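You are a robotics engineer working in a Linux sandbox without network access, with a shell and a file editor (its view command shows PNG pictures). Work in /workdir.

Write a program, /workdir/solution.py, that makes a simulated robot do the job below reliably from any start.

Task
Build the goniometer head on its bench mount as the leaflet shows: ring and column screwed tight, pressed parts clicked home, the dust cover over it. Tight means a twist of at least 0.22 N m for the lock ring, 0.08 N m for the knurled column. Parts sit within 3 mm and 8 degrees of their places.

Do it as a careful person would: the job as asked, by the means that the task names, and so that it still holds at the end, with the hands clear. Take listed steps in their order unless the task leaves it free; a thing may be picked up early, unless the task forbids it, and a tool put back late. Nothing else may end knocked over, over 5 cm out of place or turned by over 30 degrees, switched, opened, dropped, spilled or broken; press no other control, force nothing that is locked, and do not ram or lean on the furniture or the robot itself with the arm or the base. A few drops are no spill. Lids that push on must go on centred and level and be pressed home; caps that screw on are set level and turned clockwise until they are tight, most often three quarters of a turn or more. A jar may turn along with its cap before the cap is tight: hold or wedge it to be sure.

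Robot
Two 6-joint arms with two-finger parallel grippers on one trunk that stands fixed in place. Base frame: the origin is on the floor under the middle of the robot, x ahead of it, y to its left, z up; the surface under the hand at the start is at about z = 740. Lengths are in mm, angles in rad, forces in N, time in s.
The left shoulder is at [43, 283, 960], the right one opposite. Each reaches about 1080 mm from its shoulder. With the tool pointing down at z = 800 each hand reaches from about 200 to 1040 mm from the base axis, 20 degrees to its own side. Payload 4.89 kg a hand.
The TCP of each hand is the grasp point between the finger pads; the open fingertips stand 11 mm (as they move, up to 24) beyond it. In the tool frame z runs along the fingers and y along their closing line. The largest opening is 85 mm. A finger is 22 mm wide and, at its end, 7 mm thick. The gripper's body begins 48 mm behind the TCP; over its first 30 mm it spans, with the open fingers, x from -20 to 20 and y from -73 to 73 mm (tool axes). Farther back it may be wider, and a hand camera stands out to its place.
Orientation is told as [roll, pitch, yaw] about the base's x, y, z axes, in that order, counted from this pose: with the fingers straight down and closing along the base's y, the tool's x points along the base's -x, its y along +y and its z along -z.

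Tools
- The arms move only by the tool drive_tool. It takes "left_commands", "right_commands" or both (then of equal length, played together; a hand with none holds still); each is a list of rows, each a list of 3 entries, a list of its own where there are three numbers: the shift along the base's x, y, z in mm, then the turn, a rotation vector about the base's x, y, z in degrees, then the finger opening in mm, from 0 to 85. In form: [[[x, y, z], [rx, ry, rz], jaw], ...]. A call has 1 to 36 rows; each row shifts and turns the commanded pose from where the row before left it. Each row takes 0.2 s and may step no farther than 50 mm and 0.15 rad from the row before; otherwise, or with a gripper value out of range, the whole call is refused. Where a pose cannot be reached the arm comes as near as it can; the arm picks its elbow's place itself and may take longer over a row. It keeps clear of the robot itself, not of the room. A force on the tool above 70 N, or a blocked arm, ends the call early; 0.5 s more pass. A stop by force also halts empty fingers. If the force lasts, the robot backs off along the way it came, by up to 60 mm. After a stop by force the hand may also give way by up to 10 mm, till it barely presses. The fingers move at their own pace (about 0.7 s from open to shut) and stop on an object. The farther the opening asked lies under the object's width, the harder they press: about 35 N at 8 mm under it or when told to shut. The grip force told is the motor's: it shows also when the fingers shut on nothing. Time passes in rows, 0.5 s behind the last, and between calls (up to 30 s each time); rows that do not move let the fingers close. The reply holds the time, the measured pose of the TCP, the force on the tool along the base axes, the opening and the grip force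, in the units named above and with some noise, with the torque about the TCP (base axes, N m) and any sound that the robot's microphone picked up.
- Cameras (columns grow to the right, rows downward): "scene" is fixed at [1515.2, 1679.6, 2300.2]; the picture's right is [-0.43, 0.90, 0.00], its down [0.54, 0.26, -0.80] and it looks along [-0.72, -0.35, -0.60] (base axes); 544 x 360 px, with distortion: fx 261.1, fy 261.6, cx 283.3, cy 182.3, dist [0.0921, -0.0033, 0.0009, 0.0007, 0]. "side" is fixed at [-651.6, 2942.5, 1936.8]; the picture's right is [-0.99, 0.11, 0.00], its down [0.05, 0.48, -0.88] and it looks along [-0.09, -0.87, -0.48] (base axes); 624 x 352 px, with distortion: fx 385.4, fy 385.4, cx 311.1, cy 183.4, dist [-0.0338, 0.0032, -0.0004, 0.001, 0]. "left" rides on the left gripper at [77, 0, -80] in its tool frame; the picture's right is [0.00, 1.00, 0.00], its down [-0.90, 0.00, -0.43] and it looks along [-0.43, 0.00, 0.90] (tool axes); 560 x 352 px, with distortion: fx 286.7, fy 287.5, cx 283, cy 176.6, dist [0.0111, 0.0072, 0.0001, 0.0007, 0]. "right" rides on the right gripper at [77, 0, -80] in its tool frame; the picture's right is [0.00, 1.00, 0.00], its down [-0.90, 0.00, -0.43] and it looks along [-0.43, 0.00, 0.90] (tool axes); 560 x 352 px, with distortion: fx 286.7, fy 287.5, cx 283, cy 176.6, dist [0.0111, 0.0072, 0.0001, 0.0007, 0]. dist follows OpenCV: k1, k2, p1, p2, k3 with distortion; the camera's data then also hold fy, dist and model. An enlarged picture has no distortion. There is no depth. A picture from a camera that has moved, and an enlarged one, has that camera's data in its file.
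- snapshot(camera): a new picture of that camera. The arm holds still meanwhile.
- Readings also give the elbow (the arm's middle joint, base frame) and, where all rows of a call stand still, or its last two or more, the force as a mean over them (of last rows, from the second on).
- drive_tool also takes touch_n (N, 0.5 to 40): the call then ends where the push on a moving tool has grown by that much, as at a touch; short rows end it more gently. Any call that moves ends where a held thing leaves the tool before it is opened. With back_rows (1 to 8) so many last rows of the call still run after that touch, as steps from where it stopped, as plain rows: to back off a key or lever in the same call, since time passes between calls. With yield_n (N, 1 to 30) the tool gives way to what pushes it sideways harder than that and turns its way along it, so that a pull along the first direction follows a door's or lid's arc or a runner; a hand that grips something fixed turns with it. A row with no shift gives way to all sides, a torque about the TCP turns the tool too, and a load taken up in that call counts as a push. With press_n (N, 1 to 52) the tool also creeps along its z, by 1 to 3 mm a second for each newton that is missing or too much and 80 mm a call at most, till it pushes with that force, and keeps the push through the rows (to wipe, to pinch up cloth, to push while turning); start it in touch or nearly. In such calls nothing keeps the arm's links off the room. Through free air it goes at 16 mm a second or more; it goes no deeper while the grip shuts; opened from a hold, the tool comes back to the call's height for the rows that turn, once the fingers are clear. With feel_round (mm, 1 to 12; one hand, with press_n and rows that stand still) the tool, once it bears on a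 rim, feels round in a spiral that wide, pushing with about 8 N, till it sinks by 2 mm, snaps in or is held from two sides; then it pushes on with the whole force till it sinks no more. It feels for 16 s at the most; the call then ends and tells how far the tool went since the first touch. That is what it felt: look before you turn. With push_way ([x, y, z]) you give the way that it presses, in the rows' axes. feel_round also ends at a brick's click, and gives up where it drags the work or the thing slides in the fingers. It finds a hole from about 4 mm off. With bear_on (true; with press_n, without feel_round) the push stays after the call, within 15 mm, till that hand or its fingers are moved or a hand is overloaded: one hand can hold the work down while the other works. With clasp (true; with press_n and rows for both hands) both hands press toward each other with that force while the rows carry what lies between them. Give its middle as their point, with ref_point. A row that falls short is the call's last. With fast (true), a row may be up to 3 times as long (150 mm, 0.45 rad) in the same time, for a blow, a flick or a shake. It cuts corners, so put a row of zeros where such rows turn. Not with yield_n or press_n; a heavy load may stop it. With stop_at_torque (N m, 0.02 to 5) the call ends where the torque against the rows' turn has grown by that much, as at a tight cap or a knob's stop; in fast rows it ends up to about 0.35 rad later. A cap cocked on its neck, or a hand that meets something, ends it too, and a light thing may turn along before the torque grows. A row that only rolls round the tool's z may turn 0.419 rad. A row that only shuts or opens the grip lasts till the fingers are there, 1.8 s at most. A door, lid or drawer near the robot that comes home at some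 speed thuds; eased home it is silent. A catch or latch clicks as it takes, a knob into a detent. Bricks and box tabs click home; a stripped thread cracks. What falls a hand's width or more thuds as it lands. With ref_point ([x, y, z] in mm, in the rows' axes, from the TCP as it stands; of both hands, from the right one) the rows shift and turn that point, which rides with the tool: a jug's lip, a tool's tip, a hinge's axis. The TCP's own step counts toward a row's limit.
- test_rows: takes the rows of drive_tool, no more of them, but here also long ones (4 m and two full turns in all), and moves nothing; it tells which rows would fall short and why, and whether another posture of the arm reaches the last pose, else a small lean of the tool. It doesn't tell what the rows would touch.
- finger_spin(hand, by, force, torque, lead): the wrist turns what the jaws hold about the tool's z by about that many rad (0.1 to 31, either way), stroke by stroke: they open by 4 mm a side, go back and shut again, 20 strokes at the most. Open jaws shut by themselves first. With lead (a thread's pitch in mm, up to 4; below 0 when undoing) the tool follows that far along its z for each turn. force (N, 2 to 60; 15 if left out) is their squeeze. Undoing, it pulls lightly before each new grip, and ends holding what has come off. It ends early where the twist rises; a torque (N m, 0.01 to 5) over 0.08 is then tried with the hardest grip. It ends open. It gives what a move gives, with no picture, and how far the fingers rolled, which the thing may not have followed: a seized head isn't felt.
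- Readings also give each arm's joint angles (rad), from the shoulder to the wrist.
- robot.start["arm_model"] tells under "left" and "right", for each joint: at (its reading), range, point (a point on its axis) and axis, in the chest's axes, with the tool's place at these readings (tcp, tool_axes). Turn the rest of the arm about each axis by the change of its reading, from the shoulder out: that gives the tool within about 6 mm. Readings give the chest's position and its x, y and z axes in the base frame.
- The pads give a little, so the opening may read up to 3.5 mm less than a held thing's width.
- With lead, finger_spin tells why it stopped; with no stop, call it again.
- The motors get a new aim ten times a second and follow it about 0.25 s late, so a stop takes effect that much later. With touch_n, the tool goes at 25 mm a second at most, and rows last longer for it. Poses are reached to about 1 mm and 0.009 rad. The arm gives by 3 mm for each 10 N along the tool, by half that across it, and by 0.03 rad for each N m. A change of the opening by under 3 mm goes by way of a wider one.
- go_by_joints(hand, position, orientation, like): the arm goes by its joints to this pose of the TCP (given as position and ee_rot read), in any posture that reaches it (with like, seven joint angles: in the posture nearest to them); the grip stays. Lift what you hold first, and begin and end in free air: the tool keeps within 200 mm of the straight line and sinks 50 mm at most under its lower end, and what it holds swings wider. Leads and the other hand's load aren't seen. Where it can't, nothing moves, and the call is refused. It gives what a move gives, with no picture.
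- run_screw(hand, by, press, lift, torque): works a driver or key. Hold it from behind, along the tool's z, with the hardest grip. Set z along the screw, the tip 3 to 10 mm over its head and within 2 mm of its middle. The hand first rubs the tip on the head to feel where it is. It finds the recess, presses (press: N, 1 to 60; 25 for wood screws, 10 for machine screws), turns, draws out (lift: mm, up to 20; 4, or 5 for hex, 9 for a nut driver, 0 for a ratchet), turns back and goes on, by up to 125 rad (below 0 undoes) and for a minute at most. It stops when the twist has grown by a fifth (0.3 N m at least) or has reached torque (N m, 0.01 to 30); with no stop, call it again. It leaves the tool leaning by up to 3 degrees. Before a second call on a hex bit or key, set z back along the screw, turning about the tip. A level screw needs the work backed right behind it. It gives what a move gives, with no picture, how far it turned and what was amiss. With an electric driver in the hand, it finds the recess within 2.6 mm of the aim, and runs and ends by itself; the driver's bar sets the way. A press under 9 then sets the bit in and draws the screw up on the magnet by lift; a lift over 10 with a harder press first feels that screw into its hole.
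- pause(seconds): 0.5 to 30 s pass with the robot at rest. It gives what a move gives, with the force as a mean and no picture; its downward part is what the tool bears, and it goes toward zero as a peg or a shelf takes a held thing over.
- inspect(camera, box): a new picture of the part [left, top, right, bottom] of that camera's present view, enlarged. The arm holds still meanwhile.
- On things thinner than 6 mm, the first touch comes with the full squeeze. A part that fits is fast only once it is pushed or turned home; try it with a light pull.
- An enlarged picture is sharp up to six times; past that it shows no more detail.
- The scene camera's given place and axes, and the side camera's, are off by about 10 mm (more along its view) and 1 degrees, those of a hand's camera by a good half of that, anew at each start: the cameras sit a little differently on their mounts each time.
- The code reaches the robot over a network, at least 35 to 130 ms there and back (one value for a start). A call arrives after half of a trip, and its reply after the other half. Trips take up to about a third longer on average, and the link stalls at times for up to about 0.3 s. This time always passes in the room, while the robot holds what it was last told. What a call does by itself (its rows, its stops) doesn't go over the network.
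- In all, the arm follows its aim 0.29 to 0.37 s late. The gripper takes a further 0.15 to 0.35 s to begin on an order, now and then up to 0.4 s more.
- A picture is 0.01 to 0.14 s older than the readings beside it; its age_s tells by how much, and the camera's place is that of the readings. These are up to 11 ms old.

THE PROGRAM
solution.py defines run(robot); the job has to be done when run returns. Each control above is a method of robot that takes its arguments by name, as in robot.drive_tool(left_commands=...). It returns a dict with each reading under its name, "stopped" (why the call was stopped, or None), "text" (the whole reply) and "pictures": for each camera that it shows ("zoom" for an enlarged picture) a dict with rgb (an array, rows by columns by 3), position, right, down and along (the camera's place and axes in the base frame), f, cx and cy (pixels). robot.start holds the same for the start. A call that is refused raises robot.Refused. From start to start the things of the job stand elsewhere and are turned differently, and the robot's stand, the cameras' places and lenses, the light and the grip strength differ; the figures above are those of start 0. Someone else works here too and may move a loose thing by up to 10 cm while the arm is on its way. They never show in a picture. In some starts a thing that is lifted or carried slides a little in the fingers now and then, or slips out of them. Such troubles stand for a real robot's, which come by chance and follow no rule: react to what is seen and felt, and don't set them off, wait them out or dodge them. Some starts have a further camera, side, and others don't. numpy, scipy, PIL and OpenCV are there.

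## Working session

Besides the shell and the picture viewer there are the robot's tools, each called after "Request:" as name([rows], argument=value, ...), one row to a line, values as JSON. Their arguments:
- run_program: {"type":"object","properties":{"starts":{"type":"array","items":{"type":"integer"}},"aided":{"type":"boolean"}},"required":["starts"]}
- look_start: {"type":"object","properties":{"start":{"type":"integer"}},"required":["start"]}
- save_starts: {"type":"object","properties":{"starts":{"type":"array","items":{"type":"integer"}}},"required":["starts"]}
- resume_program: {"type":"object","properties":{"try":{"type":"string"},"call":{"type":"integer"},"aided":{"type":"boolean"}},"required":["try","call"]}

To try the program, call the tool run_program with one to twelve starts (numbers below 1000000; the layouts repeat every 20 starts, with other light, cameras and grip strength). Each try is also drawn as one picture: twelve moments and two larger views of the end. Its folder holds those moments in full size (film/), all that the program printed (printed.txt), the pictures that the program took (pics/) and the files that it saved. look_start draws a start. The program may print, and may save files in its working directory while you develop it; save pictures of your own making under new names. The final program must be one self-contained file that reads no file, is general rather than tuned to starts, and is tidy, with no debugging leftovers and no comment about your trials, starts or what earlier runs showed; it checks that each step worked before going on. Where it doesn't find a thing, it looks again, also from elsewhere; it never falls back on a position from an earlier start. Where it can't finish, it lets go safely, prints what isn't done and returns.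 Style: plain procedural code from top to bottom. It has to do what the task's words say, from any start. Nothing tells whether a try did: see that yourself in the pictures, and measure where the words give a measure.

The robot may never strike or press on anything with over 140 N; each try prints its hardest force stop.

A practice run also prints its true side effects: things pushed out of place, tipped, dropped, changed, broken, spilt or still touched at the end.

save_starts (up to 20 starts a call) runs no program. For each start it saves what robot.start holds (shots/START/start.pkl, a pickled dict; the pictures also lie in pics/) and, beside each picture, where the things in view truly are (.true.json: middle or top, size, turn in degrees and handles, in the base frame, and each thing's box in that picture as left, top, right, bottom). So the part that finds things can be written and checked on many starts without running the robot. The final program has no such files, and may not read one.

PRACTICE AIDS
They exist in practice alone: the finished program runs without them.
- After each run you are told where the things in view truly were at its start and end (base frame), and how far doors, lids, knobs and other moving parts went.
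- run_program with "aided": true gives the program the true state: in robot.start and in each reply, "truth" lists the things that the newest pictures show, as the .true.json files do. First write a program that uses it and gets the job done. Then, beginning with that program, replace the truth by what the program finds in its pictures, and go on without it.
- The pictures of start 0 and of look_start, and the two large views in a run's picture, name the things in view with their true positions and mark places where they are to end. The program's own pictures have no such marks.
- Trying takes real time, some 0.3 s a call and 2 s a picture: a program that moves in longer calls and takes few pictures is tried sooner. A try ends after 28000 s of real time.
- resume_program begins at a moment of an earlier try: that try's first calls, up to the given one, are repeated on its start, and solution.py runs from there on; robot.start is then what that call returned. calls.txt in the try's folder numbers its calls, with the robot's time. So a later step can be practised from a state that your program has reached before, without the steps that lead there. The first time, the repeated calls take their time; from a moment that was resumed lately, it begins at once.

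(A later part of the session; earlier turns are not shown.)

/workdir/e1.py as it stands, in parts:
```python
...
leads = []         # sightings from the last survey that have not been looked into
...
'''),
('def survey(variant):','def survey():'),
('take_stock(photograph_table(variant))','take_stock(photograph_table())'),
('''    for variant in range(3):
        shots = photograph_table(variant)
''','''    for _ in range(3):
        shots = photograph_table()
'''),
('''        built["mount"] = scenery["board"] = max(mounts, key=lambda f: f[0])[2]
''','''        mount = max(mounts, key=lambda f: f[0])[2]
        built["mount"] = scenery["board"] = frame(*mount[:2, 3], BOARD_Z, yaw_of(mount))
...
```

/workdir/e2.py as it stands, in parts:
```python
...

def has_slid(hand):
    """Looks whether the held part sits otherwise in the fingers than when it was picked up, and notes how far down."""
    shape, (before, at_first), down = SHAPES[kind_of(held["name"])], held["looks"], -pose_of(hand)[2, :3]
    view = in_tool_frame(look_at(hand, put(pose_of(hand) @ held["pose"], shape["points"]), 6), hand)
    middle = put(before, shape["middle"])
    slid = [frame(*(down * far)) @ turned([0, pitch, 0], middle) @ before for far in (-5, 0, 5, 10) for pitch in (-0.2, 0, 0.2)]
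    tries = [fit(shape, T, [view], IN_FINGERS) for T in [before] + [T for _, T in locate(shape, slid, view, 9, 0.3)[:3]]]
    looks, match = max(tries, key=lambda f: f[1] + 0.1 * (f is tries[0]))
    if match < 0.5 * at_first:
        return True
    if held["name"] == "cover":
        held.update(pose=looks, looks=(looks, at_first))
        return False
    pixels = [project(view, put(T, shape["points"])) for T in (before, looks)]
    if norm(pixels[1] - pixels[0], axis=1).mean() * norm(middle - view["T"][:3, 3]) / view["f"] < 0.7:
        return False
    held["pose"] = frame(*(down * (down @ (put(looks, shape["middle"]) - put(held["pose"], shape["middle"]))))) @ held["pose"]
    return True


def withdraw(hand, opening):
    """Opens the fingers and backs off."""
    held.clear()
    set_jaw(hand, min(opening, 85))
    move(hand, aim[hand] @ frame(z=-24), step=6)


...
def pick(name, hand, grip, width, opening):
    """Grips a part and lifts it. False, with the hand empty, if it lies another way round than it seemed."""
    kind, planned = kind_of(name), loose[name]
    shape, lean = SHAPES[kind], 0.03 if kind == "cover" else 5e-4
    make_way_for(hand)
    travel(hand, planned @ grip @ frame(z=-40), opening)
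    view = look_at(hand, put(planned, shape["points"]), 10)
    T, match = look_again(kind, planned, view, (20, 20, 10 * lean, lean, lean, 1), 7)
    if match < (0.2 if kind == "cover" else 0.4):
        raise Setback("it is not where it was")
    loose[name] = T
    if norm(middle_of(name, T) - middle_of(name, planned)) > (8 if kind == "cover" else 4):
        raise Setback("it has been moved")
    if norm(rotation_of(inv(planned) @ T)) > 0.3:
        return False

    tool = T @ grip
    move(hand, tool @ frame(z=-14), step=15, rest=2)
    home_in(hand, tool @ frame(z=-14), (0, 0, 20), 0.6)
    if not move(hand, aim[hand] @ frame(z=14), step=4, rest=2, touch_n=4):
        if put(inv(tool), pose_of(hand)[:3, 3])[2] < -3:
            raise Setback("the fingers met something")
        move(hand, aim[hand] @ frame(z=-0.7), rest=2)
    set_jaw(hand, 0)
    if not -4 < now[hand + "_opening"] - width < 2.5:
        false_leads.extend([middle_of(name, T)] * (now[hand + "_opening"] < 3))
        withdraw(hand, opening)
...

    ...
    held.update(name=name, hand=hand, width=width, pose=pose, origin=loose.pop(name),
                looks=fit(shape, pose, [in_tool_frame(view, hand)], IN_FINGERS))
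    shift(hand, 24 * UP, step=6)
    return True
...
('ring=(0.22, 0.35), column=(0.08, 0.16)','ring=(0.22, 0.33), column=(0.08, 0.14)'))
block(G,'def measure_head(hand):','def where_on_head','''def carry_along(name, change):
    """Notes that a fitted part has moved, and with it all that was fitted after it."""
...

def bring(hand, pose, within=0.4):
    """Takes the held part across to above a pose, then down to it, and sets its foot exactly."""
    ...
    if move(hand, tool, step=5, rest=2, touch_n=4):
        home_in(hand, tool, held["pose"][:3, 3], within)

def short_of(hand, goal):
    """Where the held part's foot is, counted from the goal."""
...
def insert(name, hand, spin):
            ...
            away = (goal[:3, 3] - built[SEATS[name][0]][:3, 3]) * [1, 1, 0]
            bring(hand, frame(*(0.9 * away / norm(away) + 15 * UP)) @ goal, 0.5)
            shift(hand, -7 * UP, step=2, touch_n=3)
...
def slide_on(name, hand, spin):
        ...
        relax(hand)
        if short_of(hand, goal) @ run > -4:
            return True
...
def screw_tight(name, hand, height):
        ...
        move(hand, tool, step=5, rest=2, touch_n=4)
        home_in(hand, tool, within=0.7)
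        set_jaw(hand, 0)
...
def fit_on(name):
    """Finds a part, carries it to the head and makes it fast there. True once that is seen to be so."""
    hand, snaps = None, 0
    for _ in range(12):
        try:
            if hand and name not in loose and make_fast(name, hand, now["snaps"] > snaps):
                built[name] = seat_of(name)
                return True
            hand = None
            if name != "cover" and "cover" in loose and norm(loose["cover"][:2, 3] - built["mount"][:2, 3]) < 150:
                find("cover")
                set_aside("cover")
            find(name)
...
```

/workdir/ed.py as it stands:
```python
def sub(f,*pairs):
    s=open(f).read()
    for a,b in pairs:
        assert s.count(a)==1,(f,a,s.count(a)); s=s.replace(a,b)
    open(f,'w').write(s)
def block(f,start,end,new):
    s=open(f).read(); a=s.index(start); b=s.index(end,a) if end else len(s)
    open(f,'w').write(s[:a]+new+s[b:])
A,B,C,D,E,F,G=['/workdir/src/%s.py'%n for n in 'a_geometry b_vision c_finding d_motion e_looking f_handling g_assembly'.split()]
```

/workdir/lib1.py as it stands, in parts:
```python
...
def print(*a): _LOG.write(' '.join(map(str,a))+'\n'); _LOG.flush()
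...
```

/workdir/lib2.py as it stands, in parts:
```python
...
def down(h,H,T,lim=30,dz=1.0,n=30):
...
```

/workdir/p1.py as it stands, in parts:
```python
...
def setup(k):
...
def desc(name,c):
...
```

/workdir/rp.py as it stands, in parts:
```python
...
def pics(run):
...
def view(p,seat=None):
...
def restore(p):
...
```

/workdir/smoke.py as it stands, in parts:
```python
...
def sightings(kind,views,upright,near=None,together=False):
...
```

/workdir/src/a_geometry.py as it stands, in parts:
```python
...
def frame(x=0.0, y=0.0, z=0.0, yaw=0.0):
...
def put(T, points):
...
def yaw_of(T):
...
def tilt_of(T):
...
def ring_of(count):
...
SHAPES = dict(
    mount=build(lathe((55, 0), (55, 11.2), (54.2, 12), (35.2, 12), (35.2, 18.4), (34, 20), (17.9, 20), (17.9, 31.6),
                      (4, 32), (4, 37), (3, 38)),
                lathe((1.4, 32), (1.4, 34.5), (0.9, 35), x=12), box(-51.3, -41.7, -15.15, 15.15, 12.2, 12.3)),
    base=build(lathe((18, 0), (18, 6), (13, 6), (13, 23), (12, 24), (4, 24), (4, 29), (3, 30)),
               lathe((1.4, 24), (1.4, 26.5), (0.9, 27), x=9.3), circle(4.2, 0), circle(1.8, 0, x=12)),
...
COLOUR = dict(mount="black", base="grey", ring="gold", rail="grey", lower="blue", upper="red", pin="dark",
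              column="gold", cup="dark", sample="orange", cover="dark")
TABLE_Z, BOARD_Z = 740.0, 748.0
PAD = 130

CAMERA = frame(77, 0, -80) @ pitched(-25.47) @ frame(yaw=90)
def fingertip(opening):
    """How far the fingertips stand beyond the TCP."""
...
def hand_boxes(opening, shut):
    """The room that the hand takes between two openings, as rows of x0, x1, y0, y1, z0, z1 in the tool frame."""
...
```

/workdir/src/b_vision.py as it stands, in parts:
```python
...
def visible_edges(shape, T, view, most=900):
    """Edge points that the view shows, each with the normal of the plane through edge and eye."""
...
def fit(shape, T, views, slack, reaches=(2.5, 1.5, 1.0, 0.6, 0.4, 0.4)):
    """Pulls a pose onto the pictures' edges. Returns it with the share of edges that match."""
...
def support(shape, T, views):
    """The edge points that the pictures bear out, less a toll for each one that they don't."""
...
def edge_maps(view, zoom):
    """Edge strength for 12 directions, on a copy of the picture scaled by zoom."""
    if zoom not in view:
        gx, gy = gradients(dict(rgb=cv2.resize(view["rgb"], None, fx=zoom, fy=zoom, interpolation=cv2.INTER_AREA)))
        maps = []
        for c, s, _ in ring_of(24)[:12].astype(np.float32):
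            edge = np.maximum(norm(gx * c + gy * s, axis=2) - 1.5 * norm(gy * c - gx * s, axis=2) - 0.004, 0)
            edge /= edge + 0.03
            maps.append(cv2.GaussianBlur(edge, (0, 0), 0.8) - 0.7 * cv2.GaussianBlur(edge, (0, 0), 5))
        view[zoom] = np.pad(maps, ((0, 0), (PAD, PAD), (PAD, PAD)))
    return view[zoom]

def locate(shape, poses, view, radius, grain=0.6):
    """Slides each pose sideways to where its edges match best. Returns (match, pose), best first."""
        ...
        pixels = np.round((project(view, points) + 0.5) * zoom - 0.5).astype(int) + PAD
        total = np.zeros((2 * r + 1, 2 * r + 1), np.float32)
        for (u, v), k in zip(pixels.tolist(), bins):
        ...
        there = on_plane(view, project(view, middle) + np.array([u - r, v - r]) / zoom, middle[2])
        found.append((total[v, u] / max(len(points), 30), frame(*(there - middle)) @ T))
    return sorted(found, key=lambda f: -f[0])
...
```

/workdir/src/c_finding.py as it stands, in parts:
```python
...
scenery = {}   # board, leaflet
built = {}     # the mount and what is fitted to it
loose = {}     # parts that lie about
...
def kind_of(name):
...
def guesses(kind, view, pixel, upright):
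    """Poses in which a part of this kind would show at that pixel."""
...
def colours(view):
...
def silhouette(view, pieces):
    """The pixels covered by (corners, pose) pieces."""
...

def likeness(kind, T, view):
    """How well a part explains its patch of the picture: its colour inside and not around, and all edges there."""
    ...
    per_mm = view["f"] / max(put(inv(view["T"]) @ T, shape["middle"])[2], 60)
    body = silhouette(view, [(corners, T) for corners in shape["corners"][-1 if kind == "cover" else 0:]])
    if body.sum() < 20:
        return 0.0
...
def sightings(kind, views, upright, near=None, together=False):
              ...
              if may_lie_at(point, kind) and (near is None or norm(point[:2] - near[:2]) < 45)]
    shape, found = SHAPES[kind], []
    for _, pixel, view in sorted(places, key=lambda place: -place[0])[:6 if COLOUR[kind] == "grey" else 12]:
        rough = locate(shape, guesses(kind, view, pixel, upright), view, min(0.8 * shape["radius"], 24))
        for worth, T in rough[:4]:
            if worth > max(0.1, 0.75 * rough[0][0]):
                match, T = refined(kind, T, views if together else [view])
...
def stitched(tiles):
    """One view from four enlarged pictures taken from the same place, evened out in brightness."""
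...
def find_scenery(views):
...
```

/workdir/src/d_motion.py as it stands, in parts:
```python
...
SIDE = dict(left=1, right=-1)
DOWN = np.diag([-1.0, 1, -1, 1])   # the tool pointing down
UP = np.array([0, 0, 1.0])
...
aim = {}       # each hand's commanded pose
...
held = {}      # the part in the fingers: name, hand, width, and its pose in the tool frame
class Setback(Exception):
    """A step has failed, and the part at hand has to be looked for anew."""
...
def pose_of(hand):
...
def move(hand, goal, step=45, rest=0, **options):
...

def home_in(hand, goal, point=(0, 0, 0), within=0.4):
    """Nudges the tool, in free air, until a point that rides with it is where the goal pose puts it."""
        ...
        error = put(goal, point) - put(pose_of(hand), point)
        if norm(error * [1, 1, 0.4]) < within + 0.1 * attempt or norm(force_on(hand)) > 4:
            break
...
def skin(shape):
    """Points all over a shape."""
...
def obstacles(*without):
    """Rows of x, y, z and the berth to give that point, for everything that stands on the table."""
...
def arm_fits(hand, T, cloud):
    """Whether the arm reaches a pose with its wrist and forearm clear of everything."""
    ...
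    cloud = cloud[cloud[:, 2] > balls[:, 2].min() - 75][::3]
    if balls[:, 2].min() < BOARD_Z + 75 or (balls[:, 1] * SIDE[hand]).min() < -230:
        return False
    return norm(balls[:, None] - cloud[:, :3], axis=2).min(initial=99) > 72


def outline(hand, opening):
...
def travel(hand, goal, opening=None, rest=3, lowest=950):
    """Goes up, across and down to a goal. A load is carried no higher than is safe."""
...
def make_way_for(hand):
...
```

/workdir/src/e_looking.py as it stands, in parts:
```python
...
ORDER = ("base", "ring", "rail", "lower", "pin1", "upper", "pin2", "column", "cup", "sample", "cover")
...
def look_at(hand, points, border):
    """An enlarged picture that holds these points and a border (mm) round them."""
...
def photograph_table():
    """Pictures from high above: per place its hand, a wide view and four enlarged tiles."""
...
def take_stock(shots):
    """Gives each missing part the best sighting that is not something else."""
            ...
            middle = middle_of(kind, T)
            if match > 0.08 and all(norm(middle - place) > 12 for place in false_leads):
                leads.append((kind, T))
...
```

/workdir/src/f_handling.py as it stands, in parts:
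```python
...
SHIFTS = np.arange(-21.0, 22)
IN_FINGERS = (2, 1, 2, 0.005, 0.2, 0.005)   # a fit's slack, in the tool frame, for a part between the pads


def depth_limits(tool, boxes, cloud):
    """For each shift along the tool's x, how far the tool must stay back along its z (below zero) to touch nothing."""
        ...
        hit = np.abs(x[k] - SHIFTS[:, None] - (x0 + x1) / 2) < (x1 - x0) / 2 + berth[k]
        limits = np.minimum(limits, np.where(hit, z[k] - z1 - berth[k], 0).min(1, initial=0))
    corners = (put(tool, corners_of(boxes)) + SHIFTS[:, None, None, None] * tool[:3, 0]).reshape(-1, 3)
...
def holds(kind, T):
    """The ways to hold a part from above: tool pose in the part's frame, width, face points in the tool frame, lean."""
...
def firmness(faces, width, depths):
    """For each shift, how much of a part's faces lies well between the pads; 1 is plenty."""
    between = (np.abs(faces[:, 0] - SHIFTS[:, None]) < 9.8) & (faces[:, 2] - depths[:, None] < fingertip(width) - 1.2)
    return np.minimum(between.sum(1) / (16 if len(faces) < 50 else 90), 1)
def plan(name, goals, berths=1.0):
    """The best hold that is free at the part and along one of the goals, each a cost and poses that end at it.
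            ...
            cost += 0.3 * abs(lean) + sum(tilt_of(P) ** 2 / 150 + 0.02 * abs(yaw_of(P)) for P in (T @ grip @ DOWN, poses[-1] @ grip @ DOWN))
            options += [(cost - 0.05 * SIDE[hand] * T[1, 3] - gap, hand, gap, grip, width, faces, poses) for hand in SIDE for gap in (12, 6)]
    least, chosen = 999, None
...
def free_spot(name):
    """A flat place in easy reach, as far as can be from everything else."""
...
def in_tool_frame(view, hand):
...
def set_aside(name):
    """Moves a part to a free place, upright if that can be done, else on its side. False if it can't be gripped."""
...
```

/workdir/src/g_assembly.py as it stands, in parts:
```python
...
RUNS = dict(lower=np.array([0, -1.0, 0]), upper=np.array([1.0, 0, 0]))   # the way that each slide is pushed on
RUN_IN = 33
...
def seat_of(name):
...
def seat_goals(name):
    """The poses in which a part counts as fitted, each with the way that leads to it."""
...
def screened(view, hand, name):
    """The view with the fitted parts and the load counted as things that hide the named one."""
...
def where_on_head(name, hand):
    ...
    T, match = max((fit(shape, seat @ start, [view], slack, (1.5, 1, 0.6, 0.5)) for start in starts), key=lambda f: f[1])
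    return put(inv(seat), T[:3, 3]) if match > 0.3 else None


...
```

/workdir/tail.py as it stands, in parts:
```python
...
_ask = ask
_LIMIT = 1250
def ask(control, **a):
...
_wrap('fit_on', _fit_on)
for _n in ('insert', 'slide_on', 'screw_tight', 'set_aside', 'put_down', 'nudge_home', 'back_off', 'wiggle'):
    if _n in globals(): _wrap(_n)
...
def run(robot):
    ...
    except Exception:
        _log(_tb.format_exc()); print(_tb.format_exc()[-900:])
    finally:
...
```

```bash
cd /workdir; export OMP_NUM_THREADS=1; cat > w5.py <<'EOF'
from rp import *
import collections
R=collections.defaultdict(lambda:([],[]))
def score(name,v):
    shape,seat=SHAPES[kind_of(name)],seat_of(name)
    v=screened(v,'left',name)
    if name in RUNS: starts, slack = [frame(*(-far * RUNS[name])) for far in range(0, RUN_IN + 3, 3)], (1, 1, 0.005, 1e-4, 1e-4, 0.02)
    else: starts, slack = [frame(z=z) for z in (0, 2, 4, 6, 8)], (0.01, 0.01, 2, 1e-4, 1e-4, 0.02)
    T, match = max((fit(shape, seat @ start, [v], slack, (1.5, 1, 0.6, 0.5)) for start in starts), key=lambda f: f[1])
    body=silhouette(v,[(c,T) for c in shape['corners']])>0
    return match, colours(v)[COLOUR[kind_of(name)]][body].mean()
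for run in sys.argv[1:]:
    P=pics(run); last={}
    for p in P:
        if 'where_on_head' in p['by']: last[p['cur']]=p
    for name,p in last.items():
        restore(p); v=view(p)
        R[name][0].append(score(name,v))
        nxt=ORDER[ORDER.index(name)+1]; built[name]=seat_of(name)
        R[nxt][1].append(score(nxt,v)); del built[name]
for k,(a,b) in R.items(): print(k,'there',' '.join('%.2f/%.2f'%x for x in a),'| absent',' '.join('%.2f/%.2f'%x for x in b))
EOF
python3 w5.py 016_start20{1,2,3,7,9} 016_start215
```

```text
base there 0.69/0.94 0.57/0.91 0.42/0.94 0.65/0.89 0.67/0.93 0.64/0.82 | absent 
ring there 0.70/0.66 0.64/0.68 0.55/0.70 0.70/0.71 0.66/0.72 0.70/0.68 | absent 0.28/0.00 0.25/0.00 0.24/0.00 0.26/0.00 0.24/0.00 0.28/0.00
rail there 0.69/0.97 0.69/0.81 0.62/0.96 0.69/0.97 0.64/0.97 0.71/0.96 | absent 0.19/0.42 0.17/0.43 0.14/0.45 0.20/0.40 0.16/0.39 0.19/0.46
lower there 0.76/0.98 0.74/0.94 0.71/0.97 0.75/0.97 0.70/0.93 0.77/0.97 | absent 0.26/0.00 0.17/0.00 0.29/0.00 0.29/0.00 0.28/0.00 0.27/0.00
pin1 there 0.88/0.93 0.84/0.95 0.65/0.94 0.82/0.98 0.69/0.98 0.72/0.96 | absent 0.14/0.11 0.00/0.00 0.17/0.16 0.17/0.06 0.00/0.00 0.16/0.06
upper there 0.78/0.91 0.80/0.91 0.78/0.92 0.90/0.86 0.34/0.00 0.78/0.90 | absent 0.37/0.00 0.25/0.00 0.45/0.00 0.26/0.00 0.27/0.00 0.33/0.00
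pin2 there 0.91/0.89 0.42/0.89 0.39/0.86 0.88/0.91 0.93/0.91 | absent 0.10/0.05 0.13/0.23 0.11/0.25 0.11/0.00 0.12/0.00 0.11/0.27
column there 0.55/0.75 0.52/0.79 0.73/0.81 0.67/0.81 0.54/0.83 | absent 0.10/0.00 0.09/0.00 0.10/0.00 0.10/0.00 0.10/0.00
cup there 0.67/0.94 0.49/0.94 0.69/0.93 0.55/0.92 | absent 0.24/0.06 0.21/0.01 0.22/0.09 0.20/0.00 0.31/0.01
sample there  | absent 0.26/0.00 0.18/0.00 0.21/0.00 0.21/0.00
```

```bash
cd /workdir; export OMP_NUM_THREADS=1 OPENBLAS_NUM_THREADS=1; cat > e3.py <<'EOF'
exec(open('ed.py').read())
sub(B,('''        maps = []
        for c, s, _ in ring_of(24)[:12].astype(np.float32):
            edge = np.maximum(norm(gx * c + gy * s, axis=2) - 1.5 * norm(gy * c - gx * s, axis=2) - 0.004, 0)
            edge /= edge + 0.03
            maps.append(cv2.GaussianBlur(edge, (0, 0), 0.8) - 0.7 * cv2.GaussianBlur(edge, (0, 0), 5))
        view[zoom] = np.pad(maps, ((0, 0), (PAD, PAD), (PAD, PAD)))
''','''        xx, xy, yy = (np.einsum("ijk,ijk->ij", a, b) for a, b in ((gx, gx), (gx, gy), (gy, gy)))
        maps = []
        for c, s, _ in ring_of(24)[:12].astype(np.float32):
            across = c * c * xx + 2 * c * s * xy + s * s * yy
            edge = np.maximum(np.sqrt(across.clip(0)) - 1.5 * np.sqrt((xx + yy - across).clip(0)) - 0.004, 0)
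            edge *= 100 / (edge + 0.03)
            maps.append(np.round(cv2.GaussianBlur(edge, (0, 0), 0.8) - 0.7 * cv2.GaussianBlur(edge, (0, 0), 5)).astype(np.int8))
        view[zoom] = np.pad(maps, ((0, 0), (PAD, PAD), (PAD, PAD)))
'''),
('"""Edge strength for 12 directions,','"""Edge strength (per cent) for 12 directions,'),
('total = np.zeros((2 * r + 1, 2 * r + 1), np.float32)','total = np.zeros((2 * r + 1, 2 * r + 1), np.int32)'),
('total[v, u] / max(len(points), 30)','total[v, u] / 100 / max(len(points), 30)'))
sub(C,('''def likeness(kind, T, view):''','''def painted(kind, T, view):
    """The pixels where a part would show its colour; of the clear cover, that is the knob."""
    return silhouette(view, [(corners, T) for corners in SHAPES[kind]["corners"][-1 if kind == "cover" else 0:]])


def likeness(kind, T, view):'''),
('''    body = silhouette(view, [(corners, T) for corners in shape["corners"][-1 if kind == "cover" else 0:]])
''','''    body = painted(kind, T, view)
'''),
('''    shape, found = SHAPES[kind], []
    for _, pixel, view in sorted(places, key=lambda place: -place[0])[:6 if COLOUR[kind] == "grey" else 12]:
        rough = locate(shape, guesses(kind, view, pixel, upright), view, min(0.8 * shape["radius"], 24))
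        for worth, T in rough[:4]:
''','''    most = 60 if kind == "cover" and upright else 6 if COLOUR[kind] == "grey" else 12
    shape, found = SHAPES[kind], []
    roughs = [(locate(shape, guesses(kind, view, pixel, upright), view, min(0.8 * shape["radius"], 24)), view)
              for _, pixel, view in sorted(places, key=lambda place: -place[0])[:most]]
    for rough, view in sorted(roughs, key=lambda r: -r[0][0][0])[:4 if kind in ("cover", "mount") else None]:
        for worth, T in rough[:4]:
'''))
EOF
python3 e3.py; cat > w6.py <<'EOF'
from rp import *
import resource,cProfile,pstats
def shots_of(P,seat,first=0):
    out=[]
    for i in range(first,first+20,5):
        h=P[i]['hand']; vs=[view(p,seat.get(h)) for p in P[i:i+5]]
        out.append((h,vs[4],stitched(vs[:4])))
    return out
def go(run):
    P=pics(run); seat={h:[p for p in P[32:] if p['hand']==h][0]['seating'] for h in SIDE}
    restore(P[32]); loose.clear(); leads.clear(); scenery.pop('leaflet',0)
    shots=shots_of(P,seat); t=time.process_time()
    mounts = sightings("mount", [view for shot in shots for view in shot[1:]], True); t1=time.process_time()
    find_scenery([view for shot in shots for view in shot[1:]]); t2=time.process_time()
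    take_stock(shots)
    print(run,'cpu %.0f %.0f %.0f'%(t1-t,t2-t1,time.process_time()-t2),'MB',resource.getrusage(0).ru_maxrss//1000,'mount %.2f'%max(m[0] for m in mounts),'cover',loose['cover'][:3,3].round(),len(loose))
if __name__=='__main__':
    pr=cProfile.Profile(); pr.enable()
    for r in sys.argv[1:]: go(r)
    pr.disable(); pstats.Stats(pr).sort_stats('cumtime').print_stats(22)
EOF
python3 w6.py 016_start203 016_start209 | cut -c1-130 | grep -v "^$"
```

```text
016_start203 cpu 3 12 52 MB 385 mount 0.17 cover [ 438. -227.  747.] 11
016_start209 cpu 4 13 72 MB 442 mount 0.26 cover [ 848. -280.  739.] 11
         19279864 function calls (19258049 primitive calls) in 157.425 seconds
   Ordered by: cumulative time
   List reduced from 698 to 22 due to restriction <22>
   ncalls  tottime  percall  cumtime  percall filename:lineno(function)
        2    0.001    0.000  157.425   78.712 /workdir/w6.py:9(go)
       31    0.016    0.001  131.701    4.248 <string>:624(sightings)
        2    0.007    0.004  124.695   62.348 <string>:964(take_stock)
     1677    0.343    0.000   50.571    0.030 <string>:453(tipped)
    18560    6.240    0.000   50.090    0.003 <string>:245(visible_edges)
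     9153   25.284    0.003   45.897    0.005 <string>:422(settled)
     1237    0.583    0.000   45.478    0.037 <string>:308(fit)
      432    0.019    0.000   42.795    0.099 <string>:569(refined)
     9883    4.677    0.000   42.597    0.004 <string>:270(measure)
      239    0.077    0.000   41.142    0.172 <string>:463(guesses)
      251    9.644    0.038   39.123    0.156 <string>:344(locate)
    37120   19.561    0.001   30.732    0.001 <string>:235(hidden)
        2    0.018    0.009   24.599   12.299 <string>:653(find_scenery)
142752/121410    0.132    0.000   17.788    0.000 {built-in method builtins.max}
     1054    0.005    0.000   17.662    0.017 <string>:581(<genexpr>)
   659153   14.932    0.000   14.932    0.000 {method 'reduce' of 'numpy.ufunc' objects}
      132    0.274    0.002   11.741    0.089 <string>:536(spots)
      830   10.341    0.012   10.341    0.012 {GaussianBlur}
    35122    5.296    0.000    9.146    0.000 <string>:408(ground)
```

```bash
cd /workdir; export OMP_NUM_THREADS=1 OPENBLAS_NUM_THREADS=1; cat > e4.py <<'EOF'
exec(open('ed.py').read())
sub(A,('TABLE_Z, BOARD_Z = 740.0, 748.0\n','TABLE_Z, BOARD_Z = 740.0, 748.0\nWALL = 630   # the bench ends at a wall, this far to the right of the board\'s middle\n'))
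sub(D,('''def home_in(hand, goal, point=(0, 0, 0), within=0.4):''','''def home_in(hand, goal, point=(0, 0, 0), within=(0.45, 0.45, 1.2)):'''),
('''        if norm(error * [1, 1, 0.4]) < within + 0.1 * attempt or''','''        if norm(error / within) < 1 + 0.25 * attempt or'''),
('''    if balls[:, 2].min() < BOARD_Z + 75 or (balls[:, 1] * SIDE[hand]).min() < -230:
        return False
''','''    if balls[:, 2].min() < BOARD_Z + 75 or (balls[:, 1] * SIDE[hand]).min() < -230:
        return False
    if "board" in scenery and balls[:, 1].min() < scenery["board"][1, 3] - WALL + 92:
        return False
'''))
sub(E,('''            if match > 0.08 and all(''','''            if match > (0.17 if kind == "cover" else 0.08) and all('''),
('''def survey():
    loose.clear()
    leads.clear()
    take_stock(photograph_table())
''','''def survey():
    """Maps the table anew. The cover is tall enough to be in the way, so it is looked for twice if need be."""
    loose.clear()
    leads.clear()
    for _ in range(2):
        take_stock(photograph_table())
        if "cover" in loose:
            break
'''),
('''            take_stock(shots)
            return True
''','''            take_stock(shots)
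            if "cover" not in loose:
                survey()
            return True
'''))
sub(F,('z[k] - z1 - berth[k], 0)','z[k] - z1 - berth[k] / 2, 0)'),
('< fingertip(width) - 1.2)','< fingertip(width) - 2.2)'),
('''IN_FINGERS = (2, 1, 2, 0.005, 0.2, 0.005)   # a fit's slack, in the tool frame, for a part between the pads
''','''IN_FINGERS = (2, 1, 2, 0.005, 0.2, 0.005)   # a fit's slack, in the tool frame, for a part between the pads
tried = []   # the tool's orientations with which the part at hand has been reached for
'''),
('''            options += [(cost - 0.05''','''            cost += 12 * sum((R * (T @ grip)[:3, :3]).sum() > 2.7 for R in tried[:-1])
            options += [(cost - 0.05'''),
('''    make_way_for(hand)
    travel(hand, planned @ grip @ frame(z=-40), opening)
''','''    tried.append((planned @ grip)[:3, :3])
    make_way_for(hand)
    travel(hand, planned @ grip @ frame(z=-40), opening)
'''),
('''    home_in(hand, tool @ frame(z=-14), (0, 0, 20), 0.6)
    if not move(hand, aim[hand] @ frame(z=14), step=4, rest=2, touch_n=4):
        if put(inv(tool), pose_of(hand)[:3, 3])[2] < -3:
            raise Setback("the fingers met something")
        move(hand, aim[hand] @ frame(z=-0.7), rest=2)
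''','''    home_in(hand, tool @ frame(z=-14), (0, 0, 20), (1, 1, 1.5))
    if move(hand, aim[hand] @ frame(z=13.5), step=4, rest=2, touch_n=4):
        home_in(hand, tool, (0, 0, 20), (1.3, 1.3, 0.7))
    elif put(inv(tool), pose_of(hand)[:3, 3])[2] < -3:
        raise Setback("the fingers met something")
    else:
        move(hand, aim[hand] @ frame(z=-0.7), rest=2)
'''),
('''                looks=fit(shape, pose, [in_tool_frame(view, hand)], IN_FINGERS))''','''                at_first=(pose, *fit(shape, pose, [in_tool_frame(view, hand)], IN_FINGERS)))'''))
block(F,'def has_slid(hand):','def withdraw(','''def has_slid(hand):
    """Looks whether the held part sits otherwise in the fingers than when it was picked up, and notes how far down."""
    shape, (pose, before, best) = SHAPES[kind_of(held["name"])], held["at_first"]
    view = in_tool_frame(look_at(hand, put(pose_of(hand) @ pose, shape["points"]), 6), hand)
    looks, match = fit(shape, before, [view], IN_FINGERS)
    if match > 0.65 * best:
        points, normals = visible_edges(shape, before, view)
        if held["name"] == "cover":
            held["pose"] = looks
        if held["name"] == "cover" or np.percentile(np.abs(((put(looks @ inv(before), points) - points) * normals).sum(1)), 85) < 1:
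            return False
    slides = [frame(*(-pose_of(hand)[2, :3] * far)) for far in np.arange(-8, 10, 0.5)]
    held["pose"] = max(slides, key=lambda slide: support(shape, slide @ before, [view])) @ pose
    return True


''')
sub(G,('def bring(hand, pose, within=0.4):','def bring(hand, pose):'),
('home_in(hand, tool, held["pose"][:3, 3], within)','home_in(hand, tool, held["pose"][:3, 3])'),
('15 * UP)) @ goal, 0.5)','15 * UP)) @ goal)'),
('home_in(hand, tool, within=0.7)','home_in(hand, tool, within=(0.8, 0.8, 2))'),
('if short_of(hand, goal) @ run > -4:','if short_of(hand, goal) @ run > -9:'),
('''    return put(inv(seat), T[:3, 3]) if match > 0.3 else None
''','''    body = painted(kind_of(name), T, view) > 0
    share = colours(view)[COLOUR[kind_of(name)]][body].sum() / max(body.sum(), 1)
    return put(inv(seat), T[:3, 3]) if match * share > (0.2 if name == "cover" else 0.28) else None
'''),
('''    hand, snaps = None, 0
    for _ in range(12):
''','''    hand, snaps = None, 0
    tried.clear()
    for attempt in range(12):
'''),
('''            hand = None
            if name != "cover" and''','''            hand = None
            if attempt % 4 == 3:
                survey()
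            if name != "cover" and'''))
EOF
python3 e4.py; cat p1.py | head -60
```

```text
from dev import *
import lay
def setup(k):
    scenery.clear(); built.clear(); loose.clear(); held.clear()
    now.update(pickle.load(open(f'/workdir/shots/{k%20}/start.pkl','rb')))
    if k>=100: TR=data(k)[-1]['truth']
    else: TR=lay.truth(k)
    tr={t['name']:t for t in TR}; built['mount']=scenery['board']=truth_pose(tr['bench mount'])
    l=tr.get('goniometer head leaflet')
    scenery['leaflet']=frame(*l['centre'][:2],740,l['yaw']+90)@frame(-94) if l else built['mount']@frame(180,0,-8)
    n=0
    for t in TR:
        kind=KIND.get(t['name'])
        if not kind or kind=='mount': continue
        name=kind
        if kind=='pin':
            if any(norm(centre_of('pin',T)-t['centre'])<8 for o,T in loose.items() if 'pin' in o): continue
            n+=1; name+=str(n)
        sh=SHAPES[kind]
        if t['tilt']>60:
            T=frame(0,0,740,np.random.default_rng(k+SEED).uniform(0,360))@resting_ways(kind)[1]
        else: T=frame(0,0,t['foot_top_z'][0],t['yaw']+90)
        T=frame(*(np.array(t['centre'])-centre_of(kind,T))[:2])@T
        if 0<t['tilt']<60:
            T=min(tipped(sh,T,(1,2,4,6,9,12)),key=lambda T:abs(tilt_of(T)-t['tilt'])); T=frame(*(np.array(t['centre'])-centre_of(kind,T))[:2])@T
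        loose[name]=T
SEED=0
def desc(name,c):
    hand,grip,w,o,goal=c; T=loose[name]; a=T@grip; b=goal@grip; tip=put(grip,[0,0,fingertip(w)])
    return '%s w%d+%d tip%s y%d/%d%s'%(hand[0],w,o-w,tip.round(0).astype(int).tolist(),yaw_of(a@DOWN),yaw_of(b@DOWN),' lean%d/%d'%(tilt_of(a@DOWN),tilt_of(b@DOWN)) if tilt_of(a@DOWN)+tilt_of(b@DOWN)>2 else '')
if __name__=='__main__':
  for k in map(int,sys.argv[1:]):
    setup(k); o=[]
    for name in ORDER:
        if name in loose:
            t0=time.time(); c=plan(name,seat_goals(name))
            o.append(name+' '+(desc(name,c) if c else 'NONE')+(' %.0fs'%(time.time()-t0) if time.time()-t0>2 else '')); del loose[name]
        built[name]=seat_of(name)
    print(k,' | '.join(o).replace(', ',','),flush=True)
```

```bash
cd /workdir; export OMP_NUM_THREADS=1 OPENBLAS_NUM_THREADS=1; (python3 p1.py 0 1 2 3 4 5 6 7 8 9 > o1.txt &  python3 p1.py 10 11 12 13 14 15 16 17 18 19 > o2.txt; wait); cat o1.txt o2.txt | tr '|' '\n' | sed -E 's/^ ?([0-9]+) base/\n\1 base/' | awk '/^[0-9]+ /{k=$1} /NONE|lean[0-9]*\/[1-9][0-9]|lean[3-9][0-9]|\+6| [0-9]+s/{printf "%s:%s; ",k,$0} END{print ""}'; cat o1.txt o2.txt | tr '|' '\n' | grep -E "upper|sample" | awk '{print $1,$3,$4}' | sort | uniq -c
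```

```text
0: cup NONE ; 0: sample r w12+12 tip[0,0,5] y0/0 4s ; 1: sample r w12+12 tip[0,0,5] y0/0 4s ; 2: sample r w12+12 tip[0,0,5] y0/0 4s ; 3: sample r w12+12 tip[1,1,5] y45/0 3s ; 4: sample r w12+12 tip[0,0,5] y0/0 4s ; 5: sample r w12+12 tip[0,0,5] y0/0 4s ; 6: pin1 r w12+12 tip[-1,0,18] y13/86 lean29/59 2s ; 6: pin2 NONE ; 6: sample r w12+12 tip[0,0,5] y0/0 3s ; 7: cup NONE ; 7: sample r w12+12 tip[-1,0,5] y14/0 3s ; 8: sample r w12+12 tip[0,0,5] y0/0 4s ; 9: pin2 r w12+12 tip[-1,0,18] y-46/-3 lean29/59 ; 9: sample r w12+12 tip[0,0,5] y0/0 4s ; 10: sample r w12+12 tip[0,0,5] y0/0 3s ; 11: sample r w12+12 tip[-4,-2,5] y29/0 4s ; 12: rail NONE ; 12: sample r w12+12 tip[0,0,5] y0/0 4s ; 13: sample r w12+12 tip[0,0,5] y0/0 4s ; 14: column NONE ; 14: sample r w12+12 tip[0,0,5] y0/0 3s ; 15: rail NONE ; 15: pin1 r w12+12 tip[-1,1,19] y0/-75 lean14/14 2s ; 15: column r w21+12 tip[0,0,14] y-38/0 lean14/14 ; 16: pin1 r w12+12 tip[-3,0,18] y24/86 lean44/45 2s ; 16: sample r w12+12 tip[0,0,5] y0/0 3s ; 17: sample r w12+12 tip[0,0,5] y0/0 4s ; 18: pin2 r w12+12 tip[-1,1,19] y166/0 lean14/14 ; 18: sample r w12+12 tip[0,0,5] y0/0 3s ; 19: sample r w12+12 tip[0,0,5] y0/0 4s ; 
      1 sample w12+12 tip[-1,0,5]
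      1 sample w12+12 tip[-4,-2,5]
     16 sample w12+12 tip[0,0,5]
      1 sample w12+12 tip[1,1,5]
     17 upper w30+12 tip[0,0,8]
```

```bash
cd /workdir; export OMP_NUM_THREADS=1 OPENBLAS_NUM_THREADS=1; grep -E "^ *=plan" runs/016_start215/log.txt | head -3; cat > w8.py <<'EOF'
from p1 import *
import p1
for k in (12,15):
    setup(k)
    for n in ('base','ring'): loose.pop(n,0); built[n]=seat_of(n)
    T=loose['rail']; print(k,T[:3,3],yaw_of(T),tilt_of(T),{n:norm(P[:2,3]-T[:2,3]).round() for n,P in loose.items()})
    c=plan('rail',seat_goals('rail'),0.4); print(c and desc('rail',c))
    cloud=obstacles('rail')
    for grip,width,faces,lean in holds('rail',T):
        if lean==0:
            d=depth_limits(T@grip,hand_boxes(width+6,width),cloud); g=seat_of('rail')@grip
            print(width,round(yaw_of(T@grip@DOWN)),round(yaw_of(g@DOWN)),d[::7].round(1),firmness(faces,width,d).max(),[(arm_fits(h,T@grip,cloud),arm_fits(h,g,cloud)) for h in SIDE])
EOF
python3 w8.py
```

```text
 =plan left w26+12 tip[0.0 0.0 8.0] yaw11/-101 lean0/0 cpu0
 =plan left w50+12 tip[0.0 0.0 4.5] yaw-5/-6 lean11/0 cpu0
 =plan right w49+12 tip[-1.1 4.2 4.0] yaw93/0 lean14/15 cpu1
12 [459.96   1.31 740.  ] -108.00000000000001 0.0 {'lower': np.float64(260.0), 'upper': np.float64(103.0), 'sample': np.float64(256.0), 'cover': np.float64(102.0), 'rail': np.float64(0.0), 'pin1': np.float64(193.0), 'pin2': np.float64(236.0), 'column': np.float64(281.0), 'cup': np.float64(342.0)}
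None
30 -18 90 [-89. -89. -89. -89. -89. -89. -89.] 0.0 [(np.False_, np.True_), (np.False_, np.True_)]
30 162 -90 [-89. -89. -89. -89. -89. -89. -89.] 0.0 [(np.False_, np.True_), (np.False_, np.True_)]
49.7 -108 0 [-40.3 -40.3 -40.3  -0.2  -1.7  -2.2  -2.2] 0.7777777777777778 [(np.False_, np.True_), (np.False_, np.True_)]
49.7 72 180 [-40.3 -40.3 -59.3 -59.3 -59.3 -59.3 -59.3] 0.0 [(np.False_, np.True_), (np.False_, np.True_)]
15 [ 619.24 -229.78  748.  ] 93.0 0.0 {'lower': np.float64(225.0), 'upper': np.float64(307.0), 'cover': np.float64(100.0), 'rail': np.float64(0.0), 'pin1': np.float64(118.0), 'pin2': np.float64(168.0), 'column': np.float64(73.0), 'cup': np.float64(99.0)}
None
30 -177 90 [  -0.2   -0.2   -0.2  -19.5  -19.5  -89.  -103. ] 0.7777777777777778 [(np.False_, np.True_), (False, np.True_)]
30 3 -90 [-103.   -89.   -19.5  -19.5   -0.2   -0.2   -0.2] 0.7777777777777778 [(np.False_, np.True_), (np.False_, np.True_)]
49.7 93 0 [  -5.7   -0.2   -0.2   -0.2  -89.  -103.  -103. ] 0.7777777777777778 [(np.False_, np.True_), (np.False_, np.True_)]
49.7 -87 180 [-103.  -103.   -89.    -0.2   -0.2   -0.2   -5.7] 0.7777777777777778 [(False, np.True_), (np.False_, np.True_)]
```

```bash
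cd /workdir; export OMP_NUM_THREADS=1 OPENBLAS_NUM_THREADS=1; cat > e5.py <<'EOF'
exec(open('ed.py').read())
sub(D,('''    return norm(balls[:, None] - cloud[:, :3], axis=2).min(initial=99) > 72
''','''    return (norm(balls[:, None] - cloud[:, :3], axis=2).T > np.interp(range(24), (18, 23), (72, 52))).all()
'''))
sub('tail.py',('_LIMIT = 1250','_LIMIT = 1750'),("print(_tb.format_exc()[-900:])","print(_tb.format_exc()[-(40 if 'dev limit' in _tb.format_exc() else 500):])"))
EOF
python3 e5.py; python3 p1.py 12 15 | cut -c1-260; cat > w9.py <<'EOF'
from p1 import *
# plans for parts that must be set aside first
for k,name in ((0,'cup'),(14,'column'),(6,'pin2'),(9,'pin2'),(16,'pin1'),(16,'pin2')):
  for SEED in (0,1,2):
    import p1; p1.SEED=SEED*7; setup(k)
    for n in ORDER[:ORDER.index(name)]: loose.pop(n,0); built[n]=seat_of(n)
    if name not in loose: continue
    o=[]
    for step in range(4):
        t0=time.time(); c=plan(name,seat_goals(name)) or plan(name,seat_goals(name),0.4)
        if c: o.append('FIT '+desc(name,c)); break
        got=[]
        import dev
        G=plan.__globals__; G['pick']=lambda *a:True; G['put_down']=lambda h,g:got.append(g)
        T0=loose[name]
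        if not set_aside(name): o.append('STUCK'); break
        loose[name]=got[0]; o.append('aside %s t%d %.0fs'%(got[0][:2,3].round(),tilt_of(got[0]),time.time()-t0))
    print(k,name,o,flush=True)
EOF
python3 w9.py
```

```text
12 base l w26+12 tip[0,0,8] y117/-14 | ring l w50+12 tip[0,0,4] y28/0 | rail l w49+6 tip[0,4,1] y-108/0 | lower l w49+12 tip[-4,0,2] y28/-90 | pin1 r w12+12 tip[0,3,19] y-1/-75 | upper l w30+12 tip[0,0,8] y-48/89 | pin2 l w12+12 tip[0,0,19] y-5/0 | column l w2
15 base l w26+12 tip[0,0,8] y82/-30 | ring l w50+12 tip[0,0,4] y0/-4 lean11/0 | rail r w49+12 tip[0,4,1] y93/0 | lower r w49+12 tip[-4,0,2] y37/-90 | pin1 r w12+12 tip[-1,1,19] y0/-75 lean14/14 2s | upper l w30+12 tip[0,0,8] y8/-90 | pin2 r w12+12 tip[0,0,19] 
0 cup ['STUCK']
0 cup ['STUCK']
0 cup ['STUCK']
14 column ['STUCK']
14 column ['STUCK']
14 column ['STUCK']
6 pin2 ['STUCK']
6 pin2 ['STUCK']
6 pin2 ['STUCK']
9 pin2 ['FIT r w12+12 tip[-1, 0, 18] y-46/-3 lean29/59']
9 pin2 ['FIT r w12+12 tip[-3, 0, 18] y-155/-3 lean44/45']
9 pin2 ['aside [ 538. -220.] t89 5s', 'FIT r w12+12 tip[-3, 0, 18] y0/161 lean44/45']
16 pin1 ['FIT r w12+12 tip[-3, 0, 18] y24/86 lean44/45']
16 pin1 ['FIT r w12+12 tip[-5, 0, 17] y-110/-63 lean59/29']
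16 pin1 ['aside [382.   0.] t89 3s', 'FIT l w12+12 tip[-3, 0, 18] y0/-63 lean44/45']
```

```bash
cd /workdir; export OMP_NUM_THREADS=1 OPENBLAS_NUM_THREADS=1; cat > w10.py <<'EOF'
from p1 import *
import p1
for k,name in ((0,'cup'),(14,'column'),(6,'pin2')):
    setup(k)
    for n in ORDER[:ORDER.index(name)]: loose.pop(n,0); built[n]=seat_of(n)
    T=loose[name]; kind=kind_of(name); print(k,name,T[:3,3],T[:3,2],'leaflet',scenery['leaflet'][:3,3],'mount',built['mount'][:2,3],{n:norm(P[:2,3]-T[:2,3]).round() for n,P in loose.items()})
    cloud=obstacles(name); own=put(T,skin(SHAPES[kind])); o=[]
    for grip,width,faces,lean in holds(kind,T):
        wider = own[np.abs(put(inv(T @ grip), own)[:, 1]) > width / 2 + 0.5]
        d=depth_limits(T@grip,hand_boxes(width+6,width),np.vstack([cloud,np.c_[wider,np.full(len(wider),1.5)]])); f=firmness(faces,width,d).max()
        if f>0.25: o.append('%d/%d/%d f%.1f %s'%(lean,yaw_of(T@grip@DOWN),tilt_of(T@grip@DOWN),f,''.join(h[0] for h in SIDE if arm_fits(h,T@grip,cloud))))
    print(o[:40]); print('spot',free_spot(name))
EOF
python3 w10.py
```

```text
0 cup [844.56   3.31 748.97] [-0.65 -0.76  0.  ] leaflet [850. -30. 740.] mount [670. -30.] {'sample': np.float64(362.0), 'cover': np.float64(454.0), 'cup': np.float64(0.0)}
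[]
spot [[  1.  -0.   0. 400.]
 [  0.   1.   0.   0.]
 [  0.   0.   1. 740.]
 [  0.   0.   0.   1.]]
14 column [ 784.69 -203.9   750.78] [ 0.49 -0.87  0.  ] leaflet [806. -80. 740.] mount [620. -80.] {'sample': np.float64(249.0), 'cover': np.float64(139.0), 'column': np.float64(0.0), 'cup': np.float64(123.0)}
[]
spot [[  1.  -0.   0. 540.]
 [  0.   1.   0. 160.]
 [  0.   0.   1. 748.]
 [  0.   0.   0.   1.]]
6 pin2 [804.57 -78.44 745.88] [-0.97 -0.24  0.  ] leaflet [800. -30. 740.] mount [620. -30.] {'sample': np.float64(309.0), 'cover': np.float64(132.0), 'pin2': np.float64(0.0), 'cup': np.float64(314.0)}
[]
spot [[  1.  -0.   0. 480.]
 [  0.   1.   0. 220.]
 [  0.   0.   1. 740.]
 [  0.   0.   0.   1.]]
```

```bash
cd /workdir && ls && wc -l src/*.py && cat mk.sh && free -m
```

```text
D.pkl
L.sh
__pycache__
c1.py
c10.py
c2.py
c3.py
c4.py
c5.py
c6.py
c7.py
c8.py
c9.py
cal0.py
cal1.py
cal2.py
dev.py
dims.py
e1.py
e2.py
e3.py
e4.py
e5.py
ed.py
f1.py
f10.py
f11.py
f12.py
f2.py
f3.py
f4.py
f5.py
f6.py
f7.py
f8.py
f9.py
lay.py
lib0.py
lib1.py
lib2.py
mk.sh
models.py
mont.py
o1.txt
o2.txt
p.out
p1.py
par.sh
pics
q1.py
q2.py
q3.py
q4.py
q5.py
q6.py
rp.py
runs
s1.py
s2.py
short.sh
shots
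smoke.py
solution.py
src
src_bak1
src_old
start0
tail.py
tb.py
v
v.png
vis.py
w1.py
w10.py
w2.py
w3.py
w4.py
w5.py
w6.py
w7.py
w8.py
w9.py
  195 src/a_geometry.py
  199 src/b_vision.py
  273 src/c_finding.py
  234 src/d_motion.py
  186 src/e_looking.py
  222 src/f_handling.py
  350 src/g_assembly.py
 1659 total
#!/bin/bash
# mk.sh [state.pkl] : dev solution with logging
cat src/*.py tail.py > solution.py
if [ -n "$1" ]; then python3 - "$1" <<'P'
import sys,base64,pickle
b=open(sys.argv[1],'rb').read(); s=open('solution.py').read()
open('solution.py','w').write(s.replace('_RESUME = None','_RESUME = %r'%base64.b64encode(b)))
print('resume at call',pickle.loads(b)['n'])
P
fi
python3 -m py_compile solution.py
               total        used        free      shared  buff/cache   available
Mem:            3987         369        3595          13         264        3617
Swap:              0           0           0
```

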